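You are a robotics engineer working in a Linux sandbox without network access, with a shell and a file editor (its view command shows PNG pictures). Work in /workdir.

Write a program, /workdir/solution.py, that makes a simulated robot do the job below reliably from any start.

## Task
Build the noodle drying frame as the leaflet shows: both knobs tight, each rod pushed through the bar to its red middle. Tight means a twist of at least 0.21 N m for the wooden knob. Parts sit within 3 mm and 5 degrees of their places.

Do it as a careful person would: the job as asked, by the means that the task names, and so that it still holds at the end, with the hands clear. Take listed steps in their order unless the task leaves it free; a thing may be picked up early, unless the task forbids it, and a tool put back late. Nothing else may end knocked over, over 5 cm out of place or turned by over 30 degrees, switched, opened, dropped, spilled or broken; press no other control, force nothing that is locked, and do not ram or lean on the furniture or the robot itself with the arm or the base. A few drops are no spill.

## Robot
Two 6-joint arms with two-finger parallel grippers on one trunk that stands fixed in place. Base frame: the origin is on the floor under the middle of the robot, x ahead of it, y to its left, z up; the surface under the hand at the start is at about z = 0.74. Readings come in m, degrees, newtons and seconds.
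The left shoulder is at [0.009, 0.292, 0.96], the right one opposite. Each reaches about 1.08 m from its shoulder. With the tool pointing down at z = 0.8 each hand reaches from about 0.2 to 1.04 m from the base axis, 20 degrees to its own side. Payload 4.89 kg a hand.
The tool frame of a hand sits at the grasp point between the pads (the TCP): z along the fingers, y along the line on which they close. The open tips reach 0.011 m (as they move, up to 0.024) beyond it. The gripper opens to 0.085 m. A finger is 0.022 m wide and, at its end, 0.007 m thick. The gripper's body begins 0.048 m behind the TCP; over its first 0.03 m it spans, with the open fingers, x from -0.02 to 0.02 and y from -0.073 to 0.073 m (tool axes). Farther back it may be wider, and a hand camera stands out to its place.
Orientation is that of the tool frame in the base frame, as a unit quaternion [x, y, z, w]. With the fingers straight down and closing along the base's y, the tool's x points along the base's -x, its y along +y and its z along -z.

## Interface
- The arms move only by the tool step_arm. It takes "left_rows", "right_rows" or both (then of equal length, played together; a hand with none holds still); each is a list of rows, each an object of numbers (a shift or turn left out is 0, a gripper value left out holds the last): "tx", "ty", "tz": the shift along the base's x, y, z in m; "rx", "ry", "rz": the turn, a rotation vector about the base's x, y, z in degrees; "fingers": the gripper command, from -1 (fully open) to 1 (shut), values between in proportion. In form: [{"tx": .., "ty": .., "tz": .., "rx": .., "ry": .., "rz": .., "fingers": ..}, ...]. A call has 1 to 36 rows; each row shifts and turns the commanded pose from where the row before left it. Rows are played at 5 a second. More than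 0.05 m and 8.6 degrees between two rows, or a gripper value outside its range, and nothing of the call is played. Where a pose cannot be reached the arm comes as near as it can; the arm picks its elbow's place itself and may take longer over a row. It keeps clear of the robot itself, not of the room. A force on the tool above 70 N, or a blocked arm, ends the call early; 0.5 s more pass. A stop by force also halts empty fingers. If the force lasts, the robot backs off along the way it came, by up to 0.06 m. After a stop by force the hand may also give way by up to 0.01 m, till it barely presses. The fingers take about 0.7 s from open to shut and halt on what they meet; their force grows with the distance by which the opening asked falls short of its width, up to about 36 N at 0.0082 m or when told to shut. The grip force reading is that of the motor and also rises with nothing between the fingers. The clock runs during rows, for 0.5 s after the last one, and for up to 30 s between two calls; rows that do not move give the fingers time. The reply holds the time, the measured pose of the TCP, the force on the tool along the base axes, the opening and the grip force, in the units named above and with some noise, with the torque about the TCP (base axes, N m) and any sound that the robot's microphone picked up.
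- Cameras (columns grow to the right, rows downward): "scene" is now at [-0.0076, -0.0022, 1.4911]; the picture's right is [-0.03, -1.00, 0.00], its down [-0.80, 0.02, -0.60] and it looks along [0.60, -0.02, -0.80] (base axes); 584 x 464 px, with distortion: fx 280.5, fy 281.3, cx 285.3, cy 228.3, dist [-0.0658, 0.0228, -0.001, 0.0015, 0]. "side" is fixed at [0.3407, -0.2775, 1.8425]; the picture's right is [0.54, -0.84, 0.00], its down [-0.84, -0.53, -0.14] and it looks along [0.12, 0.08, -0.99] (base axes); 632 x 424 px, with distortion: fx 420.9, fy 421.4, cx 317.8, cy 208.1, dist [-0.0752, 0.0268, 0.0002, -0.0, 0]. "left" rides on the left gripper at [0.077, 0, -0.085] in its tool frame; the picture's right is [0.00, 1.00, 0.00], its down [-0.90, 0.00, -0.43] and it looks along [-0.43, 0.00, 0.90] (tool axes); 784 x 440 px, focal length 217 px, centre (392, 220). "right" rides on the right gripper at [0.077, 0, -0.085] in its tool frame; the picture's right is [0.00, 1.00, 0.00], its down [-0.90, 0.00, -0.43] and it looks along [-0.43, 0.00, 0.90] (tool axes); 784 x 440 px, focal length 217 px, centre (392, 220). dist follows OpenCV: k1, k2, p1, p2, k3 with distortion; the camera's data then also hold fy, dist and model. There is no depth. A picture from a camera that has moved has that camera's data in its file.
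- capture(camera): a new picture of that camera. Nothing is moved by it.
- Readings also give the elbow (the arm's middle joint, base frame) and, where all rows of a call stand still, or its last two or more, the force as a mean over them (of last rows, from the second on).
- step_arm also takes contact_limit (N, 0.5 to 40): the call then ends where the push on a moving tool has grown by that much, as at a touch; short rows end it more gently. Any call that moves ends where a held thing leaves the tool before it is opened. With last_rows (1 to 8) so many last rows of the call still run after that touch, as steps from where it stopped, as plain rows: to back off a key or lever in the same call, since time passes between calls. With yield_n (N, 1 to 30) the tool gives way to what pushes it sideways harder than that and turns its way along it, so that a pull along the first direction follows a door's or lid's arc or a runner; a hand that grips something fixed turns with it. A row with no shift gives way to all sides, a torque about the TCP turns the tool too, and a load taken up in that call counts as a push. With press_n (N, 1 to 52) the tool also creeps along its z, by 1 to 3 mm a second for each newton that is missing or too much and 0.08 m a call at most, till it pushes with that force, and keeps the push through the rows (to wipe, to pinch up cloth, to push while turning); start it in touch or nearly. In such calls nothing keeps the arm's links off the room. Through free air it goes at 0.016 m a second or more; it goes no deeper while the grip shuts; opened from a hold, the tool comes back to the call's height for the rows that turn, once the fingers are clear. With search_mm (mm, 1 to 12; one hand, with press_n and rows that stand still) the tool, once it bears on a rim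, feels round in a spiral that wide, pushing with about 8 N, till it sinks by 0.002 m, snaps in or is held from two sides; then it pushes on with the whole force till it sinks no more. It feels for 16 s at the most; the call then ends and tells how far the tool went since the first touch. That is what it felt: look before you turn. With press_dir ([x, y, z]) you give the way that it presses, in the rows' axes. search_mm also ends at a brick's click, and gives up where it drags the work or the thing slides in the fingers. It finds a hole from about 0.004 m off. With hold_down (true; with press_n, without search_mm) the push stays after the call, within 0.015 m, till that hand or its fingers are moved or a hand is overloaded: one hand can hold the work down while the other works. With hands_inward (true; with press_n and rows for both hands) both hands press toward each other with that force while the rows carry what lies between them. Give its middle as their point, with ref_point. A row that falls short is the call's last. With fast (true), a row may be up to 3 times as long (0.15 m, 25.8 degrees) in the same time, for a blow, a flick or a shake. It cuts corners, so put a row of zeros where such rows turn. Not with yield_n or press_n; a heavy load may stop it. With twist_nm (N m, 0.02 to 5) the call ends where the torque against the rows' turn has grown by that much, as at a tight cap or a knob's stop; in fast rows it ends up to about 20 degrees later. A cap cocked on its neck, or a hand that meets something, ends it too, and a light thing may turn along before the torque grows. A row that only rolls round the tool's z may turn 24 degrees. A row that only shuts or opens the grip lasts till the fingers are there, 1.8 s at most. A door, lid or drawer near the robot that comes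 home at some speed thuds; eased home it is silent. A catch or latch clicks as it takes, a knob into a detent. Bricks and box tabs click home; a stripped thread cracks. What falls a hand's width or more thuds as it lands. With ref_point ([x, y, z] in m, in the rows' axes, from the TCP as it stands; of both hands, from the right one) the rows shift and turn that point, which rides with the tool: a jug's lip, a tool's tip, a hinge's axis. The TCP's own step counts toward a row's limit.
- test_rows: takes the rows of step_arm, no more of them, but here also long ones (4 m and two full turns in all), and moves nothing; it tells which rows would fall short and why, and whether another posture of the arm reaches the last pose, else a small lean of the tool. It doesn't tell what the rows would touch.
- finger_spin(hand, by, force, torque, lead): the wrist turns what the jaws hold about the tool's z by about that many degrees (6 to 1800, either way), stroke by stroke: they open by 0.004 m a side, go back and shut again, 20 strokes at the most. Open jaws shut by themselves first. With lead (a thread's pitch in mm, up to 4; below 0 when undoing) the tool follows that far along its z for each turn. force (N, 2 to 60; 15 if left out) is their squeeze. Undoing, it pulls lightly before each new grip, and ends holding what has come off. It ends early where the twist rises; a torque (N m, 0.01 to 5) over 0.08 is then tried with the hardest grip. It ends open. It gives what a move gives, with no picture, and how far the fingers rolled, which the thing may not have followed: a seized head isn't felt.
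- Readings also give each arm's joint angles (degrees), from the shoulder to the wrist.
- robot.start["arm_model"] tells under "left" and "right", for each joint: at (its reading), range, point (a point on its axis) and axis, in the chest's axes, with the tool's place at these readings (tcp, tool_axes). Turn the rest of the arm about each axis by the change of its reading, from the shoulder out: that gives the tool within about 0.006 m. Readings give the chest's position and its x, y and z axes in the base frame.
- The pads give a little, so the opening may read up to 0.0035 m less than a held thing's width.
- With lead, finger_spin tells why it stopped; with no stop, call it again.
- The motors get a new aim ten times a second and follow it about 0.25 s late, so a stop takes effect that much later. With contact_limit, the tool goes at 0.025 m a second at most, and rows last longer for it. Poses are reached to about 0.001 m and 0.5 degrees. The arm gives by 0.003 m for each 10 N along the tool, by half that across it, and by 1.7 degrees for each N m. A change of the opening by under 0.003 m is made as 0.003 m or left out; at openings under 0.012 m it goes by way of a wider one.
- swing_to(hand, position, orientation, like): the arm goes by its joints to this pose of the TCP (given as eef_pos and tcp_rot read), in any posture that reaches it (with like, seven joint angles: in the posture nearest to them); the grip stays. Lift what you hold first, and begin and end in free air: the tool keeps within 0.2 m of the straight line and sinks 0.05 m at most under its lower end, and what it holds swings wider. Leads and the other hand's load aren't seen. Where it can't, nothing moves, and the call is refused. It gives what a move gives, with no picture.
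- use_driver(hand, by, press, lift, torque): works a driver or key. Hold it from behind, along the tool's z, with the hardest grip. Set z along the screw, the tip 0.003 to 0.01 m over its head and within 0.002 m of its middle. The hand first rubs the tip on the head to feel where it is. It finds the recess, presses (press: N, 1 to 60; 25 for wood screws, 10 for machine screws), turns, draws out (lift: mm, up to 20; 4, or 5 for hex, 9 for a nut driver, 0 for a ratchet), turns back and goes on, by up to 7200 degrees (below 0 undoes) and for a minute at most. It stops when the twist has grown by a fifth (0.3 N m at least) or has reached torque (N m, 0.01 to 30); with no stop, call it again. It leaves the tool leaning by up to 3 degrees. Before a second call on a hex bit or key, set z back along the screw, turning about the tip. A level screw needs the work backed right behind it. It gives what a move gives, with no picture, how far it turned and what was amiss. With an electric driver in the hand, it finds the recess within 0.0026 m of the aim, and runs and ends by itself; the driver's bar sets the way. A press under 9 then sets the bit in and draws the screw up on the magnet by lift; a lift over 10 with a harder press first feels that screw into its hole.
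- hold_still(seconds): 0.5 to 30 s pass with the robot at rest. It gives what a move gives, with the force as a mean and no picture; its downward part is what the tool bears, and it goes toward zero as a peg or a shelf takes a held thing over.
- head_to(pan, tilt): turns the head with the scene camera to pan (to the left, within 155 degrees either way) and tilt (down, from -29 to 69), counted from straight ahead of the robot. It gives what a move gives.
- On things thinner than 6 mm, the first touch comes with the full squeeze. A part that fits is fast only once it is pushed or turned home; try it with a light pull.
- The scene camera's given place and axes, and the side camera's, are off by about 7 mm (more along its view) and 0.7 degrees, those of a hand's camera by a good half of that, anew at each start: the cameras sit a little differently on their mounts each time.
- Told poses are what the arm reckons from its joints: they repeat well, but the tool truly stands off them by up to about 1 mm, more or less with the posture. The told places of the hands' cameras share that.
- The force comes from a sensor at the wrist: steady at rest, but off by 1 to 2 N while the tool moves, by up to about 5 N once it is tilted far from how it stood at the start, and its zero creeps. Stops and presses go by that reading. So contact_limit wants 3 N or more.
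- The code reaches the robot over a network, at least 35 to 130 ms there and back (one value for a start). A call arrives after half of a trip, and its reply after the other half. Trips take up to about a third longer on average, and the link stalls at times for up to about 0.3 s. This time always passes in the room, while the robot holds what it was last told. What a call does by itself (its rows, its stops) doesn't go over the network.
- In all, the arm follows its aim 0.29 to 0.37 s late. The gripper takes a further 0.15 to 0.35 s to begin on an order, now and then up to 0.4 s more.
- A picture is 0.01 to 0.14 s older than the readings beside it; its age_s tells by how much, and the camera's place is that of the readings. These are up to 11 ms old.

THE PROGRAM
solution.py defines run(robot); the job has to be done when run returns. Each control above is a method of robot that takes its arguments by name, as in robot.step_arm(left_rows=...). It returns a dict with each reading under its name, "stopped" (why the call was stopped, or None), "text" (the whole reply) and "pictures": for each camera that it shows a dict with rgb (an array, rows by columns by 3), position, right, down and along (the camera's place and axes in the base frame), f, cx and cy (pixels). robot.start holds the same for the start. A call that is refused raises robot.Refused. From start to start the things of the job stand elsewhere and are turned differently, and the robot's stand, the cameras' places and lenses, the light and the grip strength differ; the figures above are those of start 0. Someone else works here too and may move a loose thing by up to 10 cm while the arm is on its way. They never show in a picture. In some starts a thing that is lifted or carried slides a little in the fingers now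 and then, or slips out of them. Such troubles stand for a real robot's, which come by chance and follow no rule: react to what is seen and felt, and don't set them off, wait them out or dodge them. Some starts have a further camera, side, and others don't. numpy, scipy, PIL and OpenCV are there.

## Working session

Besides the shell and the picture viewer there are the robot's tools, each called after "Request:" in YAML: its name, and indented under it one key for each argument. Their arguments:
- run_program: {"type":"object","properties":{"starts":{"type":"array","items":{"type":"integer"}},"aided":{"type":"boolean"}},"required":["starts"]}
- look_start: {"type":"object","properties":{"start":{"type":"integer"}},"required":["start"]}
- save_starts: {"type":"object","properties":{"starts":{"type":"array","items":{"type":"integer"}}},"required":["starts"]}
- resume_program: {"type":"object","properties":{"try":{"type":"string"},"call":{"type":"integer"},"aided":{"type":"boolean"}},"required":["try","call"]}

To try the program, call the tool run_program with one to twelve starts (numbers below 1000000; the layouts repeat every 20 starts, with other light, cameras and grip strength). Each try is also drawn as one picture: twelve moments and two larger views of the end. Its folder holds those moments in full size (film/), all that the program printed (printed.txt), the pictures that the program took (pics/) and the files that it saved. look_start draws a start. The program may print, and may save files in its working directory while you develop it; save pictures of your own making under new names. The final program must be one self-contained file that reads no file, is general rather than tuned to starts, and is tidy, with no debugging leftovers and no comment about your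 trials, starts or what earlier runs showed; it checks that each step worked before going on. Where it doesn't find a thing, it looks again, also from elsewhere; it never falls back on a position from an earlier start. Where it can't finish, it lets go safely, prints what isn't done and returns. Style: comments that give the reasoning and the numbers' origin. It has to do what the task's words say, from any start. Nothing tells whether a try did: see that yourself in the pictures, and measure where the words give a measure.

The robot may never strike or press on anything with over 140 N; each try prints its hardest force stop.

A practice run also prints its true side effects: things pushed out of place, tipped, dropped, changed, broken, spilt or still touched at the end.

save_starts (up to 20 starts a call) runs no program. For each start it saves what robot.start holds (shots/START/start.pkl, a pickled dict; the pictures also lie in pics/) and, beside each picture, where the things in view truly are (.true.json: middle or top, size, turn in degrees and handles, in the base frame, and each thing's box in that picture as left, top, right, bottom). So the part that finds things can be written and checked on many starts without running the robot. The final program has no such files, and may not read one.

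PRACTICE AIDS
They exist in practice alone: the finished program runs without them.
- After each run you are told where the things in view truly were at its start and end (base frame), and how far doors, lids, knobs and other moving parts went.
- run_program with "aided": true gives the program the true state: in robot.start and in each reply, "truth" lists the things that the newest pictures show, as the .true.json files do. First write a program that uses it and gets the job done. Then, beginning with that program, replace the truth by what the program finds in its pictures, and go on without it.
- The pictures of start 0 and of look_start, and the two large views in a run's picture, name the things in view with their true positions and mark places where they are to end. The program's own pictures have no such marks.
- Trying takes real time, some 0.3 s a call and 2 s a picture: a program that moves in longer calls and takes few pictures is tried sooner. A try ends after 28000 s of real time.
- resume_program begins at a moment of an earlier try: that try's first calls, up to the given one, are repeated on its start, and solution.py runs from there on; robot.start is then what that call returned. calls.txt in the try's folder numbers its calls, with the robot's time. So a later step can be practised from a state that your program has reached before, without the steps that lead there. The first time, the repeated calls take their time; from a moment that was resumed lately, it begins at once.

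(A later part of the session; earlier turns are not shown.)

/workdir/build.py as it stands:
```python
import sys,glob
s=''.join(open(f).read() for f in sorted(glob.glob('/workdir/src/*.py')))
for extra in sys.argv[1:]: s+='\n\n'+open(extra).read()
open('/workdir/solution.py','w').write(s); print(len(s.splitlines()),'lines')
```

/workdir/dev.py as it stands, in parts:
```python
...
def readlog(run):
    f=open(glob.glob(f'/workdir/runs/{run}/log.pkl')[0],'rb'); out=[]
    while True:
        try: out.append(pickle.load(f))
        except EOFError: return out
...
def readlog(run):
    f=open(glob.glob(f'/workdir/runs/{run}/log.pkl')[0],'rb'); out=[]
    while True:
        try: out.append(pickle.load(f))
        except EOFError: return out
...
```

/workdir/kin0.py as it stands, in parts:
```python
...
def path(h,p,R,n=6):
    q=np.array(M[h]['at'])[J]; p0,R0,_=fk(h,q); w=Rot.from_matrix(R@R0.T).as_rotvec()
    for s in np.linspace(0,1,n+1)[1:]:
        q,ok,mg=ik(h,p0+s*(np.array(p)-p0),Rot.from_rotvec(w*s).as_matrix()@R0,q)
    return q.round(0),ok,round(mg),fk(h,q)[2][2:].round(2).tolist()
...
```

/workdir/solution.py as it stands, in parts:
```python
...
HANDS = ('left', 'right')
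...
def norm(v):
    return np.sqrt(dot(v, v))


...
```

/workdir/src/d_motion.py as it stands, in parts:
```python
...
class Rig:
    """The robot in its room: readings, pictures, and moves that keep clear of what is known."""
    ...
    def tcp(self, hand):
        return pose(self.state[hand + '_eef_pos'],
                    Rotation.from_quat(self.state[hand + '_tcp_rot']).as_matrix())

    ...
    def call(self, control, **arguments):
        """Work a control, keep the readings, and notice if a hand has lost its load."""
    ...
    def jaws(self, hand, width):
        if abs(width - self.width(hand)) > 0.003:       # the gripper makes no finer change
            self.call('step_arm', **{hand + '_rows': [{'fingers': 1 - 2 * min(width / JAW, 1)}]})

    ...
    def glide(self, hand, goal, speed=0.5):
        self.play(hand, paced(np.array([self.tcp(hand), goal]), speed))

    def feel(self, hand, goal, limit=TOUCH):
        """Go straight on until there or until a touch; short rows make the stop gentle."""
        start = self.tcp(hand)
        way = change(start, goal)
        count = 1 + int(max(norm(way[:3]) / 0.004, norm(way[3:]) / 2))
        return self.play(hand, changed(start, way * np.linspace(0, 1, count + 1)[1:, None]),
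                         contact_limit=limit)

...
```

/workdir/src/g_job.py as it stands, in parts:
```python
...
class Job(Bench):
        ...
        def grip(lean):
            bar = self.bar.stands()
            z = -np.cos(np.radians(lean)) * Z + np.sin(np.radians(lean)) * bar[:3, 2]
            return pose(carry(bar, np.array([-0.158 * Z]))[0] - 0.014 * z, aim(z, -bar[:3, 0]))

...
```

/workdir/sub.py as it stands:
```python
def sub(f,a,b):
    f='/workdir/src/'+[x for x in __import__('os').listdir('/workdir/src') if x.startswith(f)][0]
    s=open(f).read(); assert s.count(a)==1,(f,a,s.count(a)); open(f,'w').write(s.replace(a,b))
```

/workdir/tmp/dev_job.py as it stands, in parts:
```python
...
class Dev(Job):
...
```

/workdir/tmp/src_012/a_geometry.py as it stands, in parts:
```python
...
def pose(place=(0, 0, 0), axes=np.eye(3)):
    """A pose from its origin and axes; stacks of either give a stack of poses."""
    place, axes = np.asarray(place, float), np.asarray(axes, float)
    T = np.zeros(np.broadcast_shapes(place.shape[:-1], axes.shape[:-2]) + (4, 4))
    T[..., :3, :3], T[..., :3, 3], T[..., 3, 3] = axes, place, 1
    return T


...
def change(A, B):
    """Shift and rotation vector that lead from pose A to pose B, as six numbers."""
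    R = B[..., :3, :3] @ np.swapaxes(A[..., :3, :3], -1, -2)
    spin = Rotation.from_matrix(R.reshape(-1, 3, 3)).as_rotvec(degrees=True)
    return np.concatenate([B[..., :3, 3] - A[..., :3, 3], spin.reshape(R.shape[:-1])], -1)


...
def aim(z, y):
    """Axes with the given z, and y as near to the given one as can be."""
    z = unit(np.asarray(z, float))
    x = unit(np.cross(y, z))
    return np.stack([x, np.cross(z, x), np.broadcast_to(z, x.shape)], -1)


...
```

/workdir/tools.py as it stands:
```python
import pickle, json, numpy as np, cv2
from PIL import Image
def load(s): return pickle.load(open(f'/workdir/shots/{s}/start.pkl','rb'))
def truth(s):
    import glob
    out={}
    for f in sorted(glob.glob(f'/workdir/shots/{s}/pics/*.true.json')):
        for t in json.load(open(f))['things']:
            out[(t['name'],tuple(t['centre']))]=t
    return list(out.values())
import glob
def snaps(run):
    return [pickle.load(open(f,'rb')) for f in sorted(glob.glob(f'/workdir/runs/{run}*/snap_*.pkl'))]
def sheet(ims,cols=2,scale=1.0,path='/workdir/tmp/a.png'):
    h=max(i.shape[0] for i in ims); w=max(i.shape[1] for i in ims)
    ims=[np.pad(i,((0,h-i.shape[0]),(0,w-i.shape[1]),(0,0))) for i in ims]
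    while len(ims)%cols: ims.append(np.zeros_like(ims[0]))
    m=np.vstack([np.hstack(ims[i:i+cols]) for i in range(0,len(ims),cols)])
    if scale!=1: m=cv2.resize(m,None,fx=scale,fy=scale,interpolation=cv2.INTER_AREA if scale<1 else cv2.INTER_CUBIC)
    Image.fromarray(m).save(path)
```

Request:
resume_program:
  try: "012_start211"
  call: 529
  aided: true

```text
start 211: the program ran to its end; ended at 1522 s after 93 calls; force stops 0; side effects: none; picture: runs/014_start211/film.png
truly, at the start (base frame, m): frame post middle [0.539, 0.41, 0.766], turned -90.0 degrees; frame post middle [0.539, 0.335, 0.766], turned -90.0 degrees; holed bar middle [0.667, 0.074, 0.768], turned -104.0 degrees; drying rod middle [0.55, -0.168, 0.771], turned -90.0 degrees; drying rod middle [0.55, -0.203, 0.771], turned -90.0 degrees; drying rod middle [0.55, -0.238, 0.771], turned -90.0 degrees; drying rod middle [0.55, -0.273, 0.771], turned -90.0 degrees; drying rod middle [0.55, -0.308, 0.771], turned -90.0 degrees; drying rod middle [0.55, -0.343, 0.771], turned -90.0 degrees; wooden knob middle [0.556, 0.505, 0.756], turned -97.0 degrees; wooden knob middle [0.395, 0.22, 0.769], turned 63.0 degrees; noodle drying frame leaflet middle [0.844, -0.179, 0.873], turned -92.0 degrees; frame base middle [0.505, 0.05, 0.767], turned -90.0 degrees; noodle frame board middle [0.55, 0.05, 0.755], turned -90.0 degrees
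truly, at the end (base frame, m): frame post middle [0.505, 0.19, 0.884], turned -92.0 degrees; frame post middle [0.505, -0.09, 0.884], turned -92.0 degrees; holed bar middle [0.505, 0.05, 0.984], turned 90.0 degrees; drying rod middle [0.505, 0.15, 0.983], turned -90.0 degrees; drying rod middle [0.504, 0.11, 0.983], turned -90.0 degrees; drying rod middle [0.505, 0.07, 0.983], turned -90.0 degrees; drying rod middle [0.505, 0.03, 0.983], turned -90.0 degrees; drying rod middle [0.506, -0.01, 0.983], turned -90.0 degrees; drying rod middle [0.505, -0.05, 0.983], turned -90.0 degrees; wooden knob middle [0.505, 0.19, 1.013], turned 153.0 degrees; wooden knob middle [0.505, -0.09, 1.013], turned -8.0 degrees; frame base middle [0.505, 0.05, 0.767], turned -90.0 degrees; noodle frame board middle [0.55, 0.05, 0.755], turned -90.0 degrees; noodle drying frame leaflet middle [0.844, -0.179, 0.873], turned -92.0 degrees
open [-0.17, -0.06, -0.01] [-0.8, 1.1, 0.6] [0.5059, 0.1894, 1.0272]
0 hand 0.0 knob 0.0 [-0.4, -0.03, -0.03] [-0.3, 2.6, 0.5] 0.0316 20.6
-2 hand -1.9 knob 0.0 [-0.34, -0.01, 0.07] [-0.3, 1.4, 0.7] 0.0316 20.6
-2 hand -3.8 knob 0.0 [-0.02, -0.14, 0.03] [-1.6, 1.3, 0.1] 0.0316 20.9
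-3 hand -7.0 knob 0.0 [-0.06, -0.11, 0.02] [-0.2, 0.2, 0.6] 0.0312 20.7
-3 hand -9.8 knob 0.0 [0.05, -0.14, 0.25] [-1.3, 0.1, 0.7] 0.0316 21.0
-5 hand -14.8 knob -1.0 [-0.09, -0.14, 0.26] [-1.2, 0.6, 0.9] 0.0316 21.1
-5 hand -19.8 knob -1.0 [-0.32, 0.14, 0.1] [0.2, 0.9, 0.0] 0.0316 20.7
3 hand -17.1 knob 0.0 [-0.16, 0.05, -0.23] [0.0, 0.5, 0.2] 0.0316 21.0
3 hand -14.1 knob 0.0 [-0.33, -0.03, -0.13] [-0.6, 1.5, 0.2] 0.0316 21.3
3 hand -11.0 knob 0.0 [-0.24, 0.01, 0.05] [-0.2, 2.1, 0.3] 0.0316 20.8
3 hand -8.1 knob 0.0 [-0.11, -0.03, -0.19] [-0.1, 0.8, 1.1] 0.0316 20.5
5 hand -3.2 knob 2.0 [-0.29, -0.25, -0.04] [-1.6, 0.7, 0.0] 0.0316 20.9
5 hand 1.9 knob 7.0 [-0.35, -0.16, -0.04] [-1.1, 1.4, -0.3] 0.0316 20.3
open [-0.04, -0.11, 0.01] [-0.9, 0.3, 0.1] [0.5062, -0.0902, 1.0269]
0 hand 0.0 knob 0.0 [-0.15, -0.08, -0.03] [-0.5, 0.4, 0.3] 0.0316 21.2
-2 hand -1.7 knob 0.0 [-0.02, -0.09, 0.18] [-1.0, 0.2, 0.6] 0.0316 21.0
-2 hand -3.8 knob -1.0 [0.02, -0.11, 0.25] [-1.2, -0.2, 0.3] 0.0316 21.0
-3 hand -6.9 knob -1.0 [-0.03, 0.0, 0.18] [-0.5, 0.5, 0.3] 0.0316 20.8
-3 hand -9.7 knob -1.0 [-0.15, -0.18, 0.23] [-1.5, 0.4, 1.1] 0.0316 20.7
-5 hand -15.0 knob -1.0 [-0.15, -0.1, 0.12] [-1.1, -0.2, 1.2] 0.0316 21.0
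-5 hand -19.9 knob -1.0 [-0.02, -0.04, 0.1] [-0.4, 0.5, 0.4] 0.0316 20.7
3 hand -17.4 knob -1.0 [0.03, -0.08, -0.16] [-0.7, 0.4, 0.3] 0.0316 20.3
3 hand -14.5 knob -1.0 [-0.13, -0.07, -0.19] [-0.3, 1.5, -0.1] 0.0316 20.7
3 hand -11.4 knob -1.0 [-0.17, -0.09, -0.15] [-0.7, 1.4, 0.6] 0.0316 21.1
3 hand -8.3 knob 0.0 [-0.16, -0.02, -0.13] [-0.2, 1.1, 0.1] 0.0316 21.0
5 hand -3.6 knob 0.0 [0.02, -0.09, -0.14] [-0.7, 0.6, 1.1] 0.0316 21.1
5 hand 1.6 knob 2.0 [0.08, 0.03, -0.14] [-0.3, 0.7, 1.5] 0.0316 20.8
```

```bash
cd /workdir; cat > tmp/probe.py <<'EOF'
def run(robot):
    np.set_printoptions(precision=2, suppress=True)
    r=Rig(robot); h='left'
    t=r.call('capture',camera='left')['truth']+r.call('capture',camera='scene')['truth']
    K={round(x['centre'][1],2):x for x in t if 'knob' in x['name']}
    for y,x in K.items():
        def yaw():
            t=r.call('capture',camera='left')['truth']
            k=[u for u in t if 'knob' in u['name'] and abs(u['centre'][1]-y)<.02][0]['yaw']
            p=[u['yaw'] for u in t if 'post' in u['name'] and abs(u['centre'][1]-y)<.02]
            return (k-x['yaw']+180)%360-180,p
        c=np.array(x['centre']); over=pose(c+0.09*Z,aim(-Z,Y)); at=pose(c+0.014*Z,aim(-Z,Y))
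        r.jaws(h,0.05); r.glide(h,over); r.feel(h,at); r.jaws(h,0); T0=r.tcp(h)
        print('knob',y,yaw())
        for k in range(6):
            r.call('step_arm',left_rows=[{'rz':2}]*8+[{},{}]); print('  undo: hand %.1f'%change(T0,r.tcp(h))[5],yaw())
            if yaw()[0]>40: break
        for tw in (0.06,0.06,0.1,0.14,0.18,0.21,0.24,0.27,0.3):
            r.jaws(h,0.04); r.jaws(h,0)
            for k in range(3):
                s=r.call('step_arm',left_rows=[{'rz':-0.6}]*35+[{}],twist_nm=tw)
                if s['stopped']: break
            print('  twist',tw,'stopped' if s['stopped'] else 'not reached','hand %.1f'%change(T0,r.tcp(h))[5],yaw(),s[h+'_wrist_torque'][2])
        r.jaws(h,0.05); r.glide(h,over)
EOF
python3 build.py tmp/probe.py
```

```text
2012 lines
```

Request:
resume_program:
  try: "012_start211"
  call: 529
  aided: true

```text
start 211: the program ran to its end; ended at 1602 s after 109 calls; force stops 0; side effects: none; picture: runs/015_start211/film.png
truly, at the start (base frame, m): frame post middle [0.539, 0.41, 0.766], turned -90.0 degrees; frame post middle [0.539, 0.335, 0.766], turned -90.0 degrees; holed bar middle [0.667, 0.074, 0.768], turned -104.0 degrees; drying rod middle [0.55, -0.168, 0.771], turned -90.0 degrees; drying rod middle [0.55, -0.203, 0.771], turned -90.0 degrees; drying rod middle [0.55, -0.238, 0.771], turned -90.0 degrees; drying rod middle [0.55, -0.273, 0.771], turned -90.0 degrees; drying rod middle [0.55, -0.308, 0.771], turned -90.0 degrees; drying rod middle [0.55, -0.343, 0.771], turned -90.0 degrees; wooden knob middle [0.556, 0.505, 0.756], turned -97.0 degrees; wooden knob middle [0.395, 0.22, 0.769], turned 63.0 degrees; noodle drying frame leaflet middle [0.844, -0.179, 0.873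], turned -92.0 degrees; frame base middle [0.505, 0.05, 0.767], turned -90.0 degrees; noodle frame board middle [0.55, 0.05, 0.755], turned -90.0 degrees
truly, at the end (base frame, m): frame post middle [0.506, 0.19, 0.884], turned -91.0 degrees; frame post middle [0.505, -0.09, 0.884], turned -92.0 degrees; holed bar middle [0.505, 0.05, 0.984], turned 90.0 degrees; drying rod middle [0.505, 0.15, 0.983], turned -90.0 degrees; drying rod middle [0.505, 0.11, 0.983], turned -90.0 degrees; drying rod middle [0.505, 0.07, 0.983], turned -90.0 degrees; drying rod middle [0.505, 0.03, 0.983], turned -90.0 degrees; drying rod middle [0.506, -0.01, 0.983], turned -90.0 degrees; drying rod middle [0.504, -0.05, 0.983], turned -90.0 degrees; wooden knob middle [0.506, 0.19, 1.013], turned 148.0 degrees; wooden knob middle [0.505, -0.09, 1.013], turned -12.0 degrees; frame base middle [0.505, 0.05, 0.767], turned -90.0 degrees; noodle frame board middle [0.55, 0.05, 0.755], turned -90.0 degrees; noodle drying frame leaflet middle [0.844, -0.179, 0.873], turned -92.0 degrees
knob 0.19 (0.0, [-92.0])
  undo: hand 15.5 (3.0, [-92.0])
  undo: hand 31.7 (13.0, [-91.0])
  undo: hand 47.9 (29.0, [-91.0])
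  undo: hand 64.1 (45.0, [-90.0])
  twist 0.06 stopped hand 57.0 (38.0, [-91.0]) 0.03
  twist 0.06 stopped hand 42.6 (24.0, [-91.0]) -0.03
  twist 0.1 stopped hand 34.4 (16.0, [-91.0]) -0.14
  twist 0.14 stopped hand 33.8 (15.0, [-91.0]) -0.07
  twist 0.18 stopped hand 26.7 (8.0, [-91.0]) -0.06
  twist 0.21 stopped hand 26.1 (8.0, [-91.0]) -0.23
  twist 0.24 stopped hand 25.7 (7.0, [-91.0]) -0.15
  twist 0.27 stopped hand 11.4 (2.0, [-91.0]) -0.06
  twist 0.3 stopped hand 10.4 (2.0, [-91.0]) -0.18
knob -0.09 (0.0, [-92.0])
  undo: hand 16.0 (16.0, [-92.0])
  undo: hand 31.9 (32.0, [-92.0])
  undo: hand 48.3 (48.0, [-92.0])
  twist 0.06 stopped hand 19.8 (20.0, [-92.0]) 0.04
  twist 0.06 stopped hand 19.5 (19.0, [-92.0]) -0.06
  twist 0.1 stopped hand 13.7 (14.0, [-92.0]) -0.07
  twist 0.14 stopped hand 11.5 (12.0, [-92.0]) -0.08
  twist 0.18 stopped hand 10.0 (10.0, [-92.0]) -0.02
  twist 0.21 stopped hand 5.8 (6.0, [-92.0]) -0.17
  twist 0.24 stopped hand 2.4 (4.0, [-92.0]) -0.01
  twist 0.27 stopped hand -2.6 (1.0, [-92.0]) -0.02
  twist 0.3 stopped hand -22.7 (-1.0, [-92.0]) -0.17
```

```bash
cd /workdir; cp tmp/final_012.py solution.py; cat > tmp/fs.py <<'EOF'
exec(open('/workdir/dev.py').read())
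for folder in sorted(glob.glob('/workdir/runs/01[01]_*')):
    run=folder.split('/')[-1]; L=readlog(run); g={'left':[],'right':[]}; out=[]
    for i,(name,k,r) in enumerate(L):
        for h in HANDS:
            if 0.029<r[h+'_gripper_width']<0.033 and r[h+'_grip_force']>5: g[h].append(r[h+'_grip_force'])
        if name=='finger_spin' and r['stopped']:
            h=k['hand']; p=np.array(r[h+'_eef_pos'])
            t=next((x for _,_,u in L[i+1:i+5] if u.get('pictures') for x in u['truth'] if 'knob' in x['name'] and norm(np.array(x['centre'])-p)<.03),{})
            out.append(f"{'ok' if 'asked' in r['stopped'] else r['stopped'][-9:]}:{r['fingers rolled']:.0f}/{r['strokes']}:yaw{t.get('yaw')}")
    print(run,{h:round(float(np.median(v)),1) for h,v in g.items() if v},out,flush=True)
EOF
python3 tmp/fs.py; for r in runs/012_*; do echo $r $(grep -c finger_spin $r/calls.txt); done
```

```text
runs/012_start201 6
runs/012_start202 6
runs/012_start203 6
runs/012_start205 6
runs/012_start207 6
runs/012_start208 6
runs/012_start211 8
runs/012_start219 6
runs/012_start220 6
runs/012_start226 6
runs/012_start235 6
runs/012_start237 6Traceback (most recent call last):
  File "/workdir/tmp/fs.py", line 6, in <module>
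    if 0.029<r[h+'_gripper_width']<0.033 and r[h+'_grip_force']>5: g[h].append(r[h+'_grip_force'])
             ~^^^^^^^^^^^^^^^^^^^^
KeyError: 'left_gripper_width'
```

```bash
cd /workdir; sed -i "s/if 0.029<r\[h+'_gripper_width'\]<0.033/if 0.029<r.get(h+'_gripper_width',0)<0.033/" tmp/fs.py; python3 tmp/fs.py
```

```text
010_start102 {'left': 21.5} ['ok:700/7:yaw176.0', 'ok:646/6:yaw-124.0']
010_start105 {'left': 21.7, 'right': 21.7} ['ok:700/7:yaw76.0', 'ok:657/6:yaw103.0']
010_start107 {'left': 28.4, 'right': 35.9} ['ok:646/6:yaw-101.0', 'ok:0/2:yaw7.0']
010_start108 {'left': 26.6, 'right': 26.5} ['ok:654/6:yaw-7.0', 'ok:644/6:yaw93.0']
010_start111 {'left': 38.3, 'right': 38.8} ['ok:700/7:yaw-31.0', 'ok:700/7:yaw148.0']
010_start3 {'left': 41.3} ['ok:641/6:yaw1.0', 'ok:651/6:yaw6.0']
011_start120 {'left': 39.8, 'right': 44.7} ['ok:700/7:yaw124.0', 'ok:422/5:yaw104.0']
011_start124 {'left': 28.6, 'right': 28.7} ['ok:658/6:yaw-178.0', 'ok:0/2:yaw-7.0']
011_start126 {'left': 33.4, 'right': 33.5} ['ok:447/5:yaw-47.0', 'ok:642/6:yaw63.0']
011_start129 {'left': 31.5, 'right': 31.9} ['ok:434/5:yaw-55.0', 'ok:656/6:yaw59.0']
011_start130 {'left': 33.5, 'right': 33.6} ['ok:700/7:yaw-178.0', 'ok:656/6:yaw-133.0']
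011_start132 {'left': 38.4, 'right': 39.0} ['ok:700/7:yaw-13.0', 'ok:644/6:yaw-67.0']
011_start133 {'left': 41.4, 'right': 41.8} ['ok:700/7:yaw126.0', 'ok:656/6:yaw174.0']
011_start134 {'left': 27.7} ['ok:700/7:yaw59.0', 'ok:522/8:yaw-89.0']
011_start135 {'left': 34.4, 'right': 34.9} ['ok:644/6:yaw151.0', 'ok:644/6:yaw149.0']
011_start136 {'left': 26.6, 'right': 26.7} ['ok:710/7:yaw14.0', 'ok:652/6:yaw-2.0']
011_start137 {'left': 33.5} ['ok:653/6:yaw-76.0', 'ok:700/7:yaw166.0']
011_start138 {'left': 20.7} ['ok:700/7:yaw35.0', ' 0.26 N m:700/7:yawNone', 'ok:202/5:yaw27.0']
```

```bash
cd /workdir; cat > tmp/slips.py <<'EOF'
exec(open('/workdir/dev.py').read())
for folder in sorted(glob.glob('/workdir/runs/0*')):
    import os
    if not os.path.exists(folder+'/log.pkl') or 'left the tool' not in open(folder+'/printed.txt').read(): continue
    run=folder.split('/')[-1]; L=readlog(run); grip={}; base=None
    for i,(name,k,r) in enumerate(L):
        for x in r.get('truth',[]):
            if 'base' in x['name']: base=np.array(x['centre'])
        for h in HANDS:
            rows=k.get(h+'_rows')
            if rows and rows[0].get('fingers')==1: grip[h]=(r['t'],np.array(r[h+'_eef_pos']),r[h+'_gripper_width'])
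            if rows and 'left the tool' in (r.get('stopped') or '') and h in grip:
                p=np.array(r[h+'_eef_pos']); t0,p0,w=grip[h]
                print(run,r['n'],h,'w%.0f'%(w*1e3),'after %.1f s'%(r['t']-t0),'moved',(p-p0).round(2),'rel base',(p-base).round(2),r['stopped'][:18],r.get('heard'),flush=True)
EOF
python3 tmp/slips.py
```

```text
010_start3 29 left w32 after 1.8 s moved [-0.    0.    0.05] rel base [0.05 0.29 0.07] stopped in row 6 ( None
010_start3 47 left w32 after 1.6 s moved [0.   0.   0.05] rel base [0.05 0.29 0.07] stopped in row 6 ( None
011_start120 33 right w32 after 4.0 s moved [ 0.06 -0.06  0.09] rel base [0.08 0.22 0.11] stopped in row 5 ( thud
011_start126 324 right w10 after 6.6 s moved [-0.07  0.18  0.3 ] rel base [-0.07 -0.15  0.32] stopped in row 17  thud, thud
011_start129 285 right w10 after 1.9 s moved [0.   0.   0.06] rel base [-0.01 -0.29  0.07] stopped in row 6 ( None
011_start130 192 right w10 after 5.2 s moved [ 0.02 -0.06  0.14] rel base [ 0.01 -0.28  0.16] stopped in row 5 ( None
```

```bash
cd /workdir; cat > tmp/expo.py <<'EOF'
exec(open('/workdir/dev.py').read())
for run in sys.argv[1:]:
    L=readlog(run); base=[np.array(x['centre']) for x in L[0][2]['truth'] if 'base' in x['name']][0]
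    prev=L[0][2]; cur=None; out=[]
    for name,k,r in L[1:]:
        for h in HANDS:
            rows=k.get(h+'_rows')
            if not rows: continue
            if rows[0].get('fingers')==1: cur=dict(h=h,t=r['t'],w=r[h+'_gripper_width'],tr=[]); out.append(cur)
            elif 'fingers' in rows[0] and cur and cur['h']==h: cur=None
            elif cur and cur['h']==h and 'contact_limit' not in k:
                p=np.array(prev[h+'_eef_pos'])+np.cumsum([[x.get(a,0) for a in('tx','ty','tz')] for x in rows],0)
                t=r['t']-0.5-0.2*np.arange(len(rows))[::-1]-cur['t']; cur['tr']+=list(np.column_stack([t,p-base]))
        if 'left_eef_pos' in r: prev=r
    print(run)
    for c in out:
        tr=np.array(c['tr'])
        if not len(tr): continue
        x=tr[:,1]+(0.05 if c['w']<.015 else 0); over=tr[x<-0.12,0]
        print('  w%.0f carry until %.1f s, min x %.2f, max z %.2f, near edge from %s'%(c['w']*1e3,tr[-1,0],x.min(),tr[:,3].max(),'%.1f'%over[0] if len(over) else '-'))
EOF
python3 tmp/expo.py 011_start126 011_start133 011_start136; for r in 203 207 211 220; do echo; grep -c . runs/012_start$r/calls.txt; ls runs/012_start$r/pics | wc -l; done
```

```text
011_start126
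  w32 carry until 8.1 s, min x -0.08, max z 0.24, near edge from -
  w32 carry until 7.2 s, min x -0.02, max z 0.32, near edge from -
  w30 carry until 5.8 s, min x -0.00, max z 0.36, near edge from -
  w32 carry until 37.1 s, min x -0.11, max z 0.31, near edge from -
  w32 carry until 34.1 s, min x -0.03, max z 0.37, near edge from -
  w10 carry until 8.8 s, min x -0.32, max z 0.23, near edge from 5.4
  w10 carry until 10.2 s, min x -0.16, max z 0.35, near edge from 8.8
  w10 carry until 8.3 s, min x -0.16, max z 0.35, near edge from 6.9
  w10 carry until 19.8 s, min x -0.16, max z 0.35, near edge from 4.7
  w10 carry until 14.1 s, min x -0.21, max z 0.37, near edge from 9.6
  w10 carry until 9.1 s, min x -0.16, max z 0.51, near edge from 6.5
  w10 carry until 8.5 s, min x -0.16, max z 0.51, near edge from 5.9
011_start133
  w32 carry until 7.6 s, min x -0.02, max z 0.29, near edge from -
  w32 carry until 7.1 s, min x -0.02, max z 0.32, near edge from -
  w30 carry until 5.8 s, min x -0.00, max z 0.36, near edge from -
  w32 carry until 23.5 s, min x -0.10, max z 0.32, near edge from -
  w32 carry until 26.5 s, min x -0.00, max z 0.31, near edge from -
  w10 carry until 8.4 s, min x -0.19, max z 0.23, near edge from 5.6
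  w10 carry until 8.6 s, min x -0.16, max z 0.35, near edge from 7.2
  w10 carry until 8.2 s, min x -0.16, max z 0.35, near edge from 6.8
  w10 carry until 6.4 s, min x -0.16, max z 0.23, near edge from 4.2
  w10 carry until 7.5 s, min x -0.19, max z 0.23, near edge from 4.7
  w10 carry until 9.1 s, min x -0.16, max z 0.51, near edge from 6.5
011_start136
  w32 carry until 7.9 s, min x -0.02, max z 0.32, near edge from -
  w32 carry until 6.7 s, min x -0.01, max z 0.24, near edge from -
  w30 carry until 5.9 s, min x -0.00, max z 0.36, near edge from -
  w32 carry until 29.9 s, min x -0.11, max z 0.32, near edge from -
  w32 carry until 22.8 s, min x 0.00, max z 0.31, near edge from -
  w10 carry until 12.4 s, min x -0.17, max z 0.36, near edge from 9.6
  w10 carry until 8.1 s, min x -0.18, max z 0.23, near edge from 5.9
  w10 carry until 9.0 s, min x -0.23, max z 0.23, near edge from 6.4
  w10 carry until 8.5 s, min x -0.21, max z 0.23, near edge from 6.7
  w10 carry until 9.2 s, min x -0.17, max z 0.37, near edge from 7.4
  w10 carry until 8.9 s, min x -0.17, max z 0.37, near edge from 7.1

416
286

440
308

529
340

422
290
```

```bash
cd /workdir; cat > tmp/ed.py <<'EOF'
from sub import sub
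sub('a', "import itertools\n", "import itertools\nimport re\n")
sub('g', """TORQUE = 0.3        # N m; the task's 0.21, with room for the sensor's error of about 0.05
""", """TORQUE = 0.3        # N m; the task's 0.21, with ample room for the sensor's error,
ENOUGH = 0.24       # and with the least room, 0.03, for a grip that cannot do more
""")
sub('g', """        # Six turns draw it home; the rest is for strokes that slip.
        for _ in range(5):
""", """        slips = []      # the twists at which the fingers have slid on the knob
        # Three goes of two turns draw it home; the others are for strokes that slip.
        for _ in range(7):
""")
sub('g', """            if reply['stopped']:
                break
        site.tight = 'the torque asked for' in (reply['stopped'] or '')
""", """            stop = reply['stopped'] or ''
            slips += map(float, re.findall(r'slip, at about ([0-9.]+) N m', stop))
            site.tight = 'the torque asked for' in stop or (len(slips) > 2 and max(slips) >= ENOUGH)
            if site.tight or (stop and 'slip, at' not in stop):
                break
""")
EOF
PYTHONPATH=/workdir python3 tmp/ed.py; awk 'length>100 {print FILENAME": "FNR": "length}' src/*.py; sed -n '/def tighten/,/self.verify/p' src/g_job.py
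cat > tmp/force_slip.py <<'EOF'
TORQUE=0.5
class Stop(BaseException): pass
_w=Dev.work_on
def _work(s,site):
    if site.kind=='rod': raise Stop
    return _w(s,site)
Dev.work_on=_work
_run2=run
def run(robot):
    try: _run2(robot)
    except Stop: print('knobs done')
EOF
echo '{"try":"011_start138","call":197}' > tmp/resume.json; ls runs/011_start138/cp_197.pkl; python3 build.py tmp/dev_job.py tmp/force_slip.py
```

```text
    def tighten(self, site):
        knob = site.part
        hand = min(HANDS, key=lambda h: norm(self.tcp(h)[:3, 3] - knob.pose[:3, 3]))
        self.park(OTHER[hand])
        seat, height = site.pose()[:3, 3], max(site.misfit(knob.pose)[0], 0)

        def over_stud(height):
            # The fingertips reach just under the knob's head.
            return pose(seat + (0.014 + height) * Z, aim(-Z, self.tcp(hand)[:3, 1]))

        if norm(self.tcp(hand)[:3, 3] - over_stud(height)[:3, 3]) > 0.02:
            self.travel(hand, over_stud(height + HOVER))
            self.jaws(hand, 0.05)
        slips = []      # the twists at which the fingers have slid on the knob
        # Three goes of two turns draw it home; the others are for strokes that slip.
        for _ in range(7):
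            self.feel(hand, over_stud(height))
            reply = self.call('finger_spin', hand=hand, by=720, force=20, torque=TORQUE, lead=1.0)
            height = max(height - reply.get('fingers rolled', 0) / 360 * 0.001, 0)
            stop = reply['stopped'] or ''
            slips += map(float, re.findall(r'slip, at about ([0-9.]+) N m', stop))
            site.tight = 'the torque asked for' in stop or (len(slips) > 2 and max(slips) >= ENOUGH)
            if site.tight or (stop and 'slip, at' not in stop):
                break
        knob.pose = site.nearest(knob.pose, height)
        self.jaws(hand, LOOK_WIDTH)
        self.glide(hand, shifted(self.tcp(hand), 0.035 * Z))
        if not site.tight:
            raise Trouble(f'the {site} is not tight yet')
        self.verify([hand], site)
runs/011_start138/cp_197.pkl
2093 lines
```

Request:
resume_program:
  try: "011_start138"
  call: 197
  aided: true

```text
start 138: the program ran to its end; ended at 855 s after 45 calls; force stops 0; side effects: none; picture: runs/016_start138/film.png
truly, at the start (base frame, m): frame post middle [0.539, 0.41, 0.766], turned -90.0 degrees; frame post middle [0.539, 0.335, 0.766], turned -90.0 degrees; holed bar middle [0.633, 0.065, 0.768], turned 100.0 degrees; drying rod middle [0.55, -0.168, 0.771], turned -90.0 degrees; drying rod middle [0.55, -0.203, 0.771], turned -90.0 degrees; drying rod middle [0.55, -0.238, 0.771], turned -90.0 degrees; drying rod middle [0.55, -0.273, 0.771], turned -90.0 degrees; drying rod middle [0.55, -0.308, 0.771], turned -90.0 degrees; drying rod middle [0.55, -0.343, 0.771], turned -90.0 degrees; wooden knob middle [0.517, 0.26, 0.769], turned 111.0 degrees; wooden knob middle [0.448, 0.268, 0.769], turned 75.0 degrees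; noodle drying frame leaflet middle [0.845, -0.157, 0.873], turned -93.0 degrees; frame base middle [0.505, 0.05, 0.767], turned -90.0 degrees; noodle frame board middle [0.55, 0.05, 0.755], turned -90.0 degrees
truly, at the end (base frame, m): frame post middle [0.505, 0.19, 0.884], turned -92.0 degrees; frame post middle [0.505, -0.09, 0.884], turned -91.0 degrees; holed bar middle [0.505, 0.05, 0.984], turned 90.0 degrees; drying rod middle [0.55, -0.168, 0.771], turned -90.0 degrees; drying rod middle [0.55, -0.203, 0.771], turned -90.0 degrees; drying rod middle [0.55, -0.238, 0.771], turned -90.0 degrees; drying rod middle [0.55, -0.273, 0.771], turned -90.0 degrees; drying rod middle [0.55, -0.308, 0.771], turned -90.0 degrees; drying rod middle [0.55, -0.343, 0.771], turned -90.0 degrees; wooden knob middle [0.505, -0.09, 1.013], turned 36.0 degrees; wooden knob middle [0.505, 0.19, 1.013], turned 26.0 degrees; frame base middle [0.505, 0.05, 0.767], turned -90.0 degrees; noodle frame board middle [0.55, 0.05, 0.755], turned -90.0 degrees
#197 t=532 cpu=1 === knob at +140 mm
    #202 seek knob True m0.96 n150 err [-1.5 -0.6  1. ] tilt 0/0.0
  #202 pick knob left w31+24 hold [ 1.  3. 21.] pick z[-0.04 -0.17 -0.98] place z[-0.13 -0.11 -0.99] at [0.504 0.19  1.014]
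    #204 look l knob m0.95 n68 err [-1. -0.  1.] tilt 0/0.0  moved 0.8 0.1
    #210 look l knob(held) m0.87 n64 err [-0.7 -0.   0.7] tilt 0/0.1 misfit -189.1 97.0 0.1 moved 0.2 0.2
    #213 look lr knob(held) m0.73 n120 err [-0.1  0.2  0.8] tilt 0/0.6 misfit 39.1 0.4 0.5 moved 0.3 0.4
    #216 look lr knob(held) m0.71 n120 err [-0.8 -0.1 -0.4] tilt 0/0.3 misfit 13.7 0.8 0.3 moved 0.5 0.2
    #219 look lr knob(held) m0.68 n120 err [-0.7  0.  -0.3] tilt 0/0.2 misfit 13.9 0.4 0.2 moved 0.1 0.1
      #222 step_arm stopped: stopped in row 5 (left hand): the force on the tool changed by as much as was asked; the commanded pose now lies on the row's line, as far along as the tool got 
    #222 look lr knob(held) m0.65 n117 err [-0.8  0.7  0.9] tilt 0/0.3 misfit 6.1 0.1 0.5 moved 0.5 0.5
      #229 finger_spin stopped: None {'fingers rolled': 720.0, 'strokes': 6}
      #231 finger_spin stopped: None {'fingers rolled': 720.0, 'strokes': 6}
      #233 finger_spin stopped: None {'fingers rolled': 720.0, 'strokes': 6}
      #235 finger_spin stopped: it turns too hard, or the strokes slip, at about 0.33 N m {'fingers rolled': 162.0, 'strokes': 4}
      #237 finger_spin stopped: it turns too hard, or the strokes slip, at about 0.35 N m {'fingers rolled': 197.0, 'strokes': 4}
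      #239 finger_spin stopped: it turns too hard, or the strokes slip, at about 0.35 N m {'fingers rolled': 132.0, 'strokes': 4}
    #241 look l knob m0.94 n66 err [-1.2  0.   0.7] tilt 0/0.1 misfit -0.0 0.2 0.0 moved 1.5 0.1
knobs done
```

```bash
cd /workdir; python3 mock.py 4 9 13; python3 build.py; cp solution.py tmp/final_017.py; rm -rf tmp/src_017; cp -r src tmp/src_017; diff tmp/final_012.py solution.py; python3 -c "import solution; print('imports ok')"; rm -rf __pycache__
```

```text
4 done 11 sim 927 calls 254 pics 124 cpu 18
9 done 11 sim 942 calls 254 pics 124 cpu 17
13 done 11 sim 935 calls 256 pics 124 cpu 16
1991 lines
10a11
> import re
1561c1562,1563
< TORQUE = 0.3        # N m; the task's 0.21, with room for the sensor's error of about 0.05
---
> TORQUE = 0.3        # N m; the task's 0.21, with ample room for the sensor's error,
> ENOUGH = 0.24       # and with the least room, 0.03, for a grip that cannot do more
1879,1880c1881,1883
<         # Six turns draw it home; the rest is for strokes that slip.
<         for _ in range(5):
---
>         slips = []      # the twists at which the fingers have slid on the knob
>         # Three goes of two turns draw it home; the others are for strokes that slip.
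>         for _ in range(7):
1884c1887,1890
<             if reply['stopped']:
---
>             stop = reply['stopped'] or ''
>             slips += map(float, re.findall(r'slip, at about ([0-9.]+) N m', stop))
>             site.tight = 'the torque asked for' in stop or (len(slips) > 2 and max(slips) >= ENOUGH)
>             if site.tight or (stop and 'slip, at' not in stop):
1886d1891
<         site.tight = 'the torque asked for' in (reply['stopped'] or '')
imports ok
```

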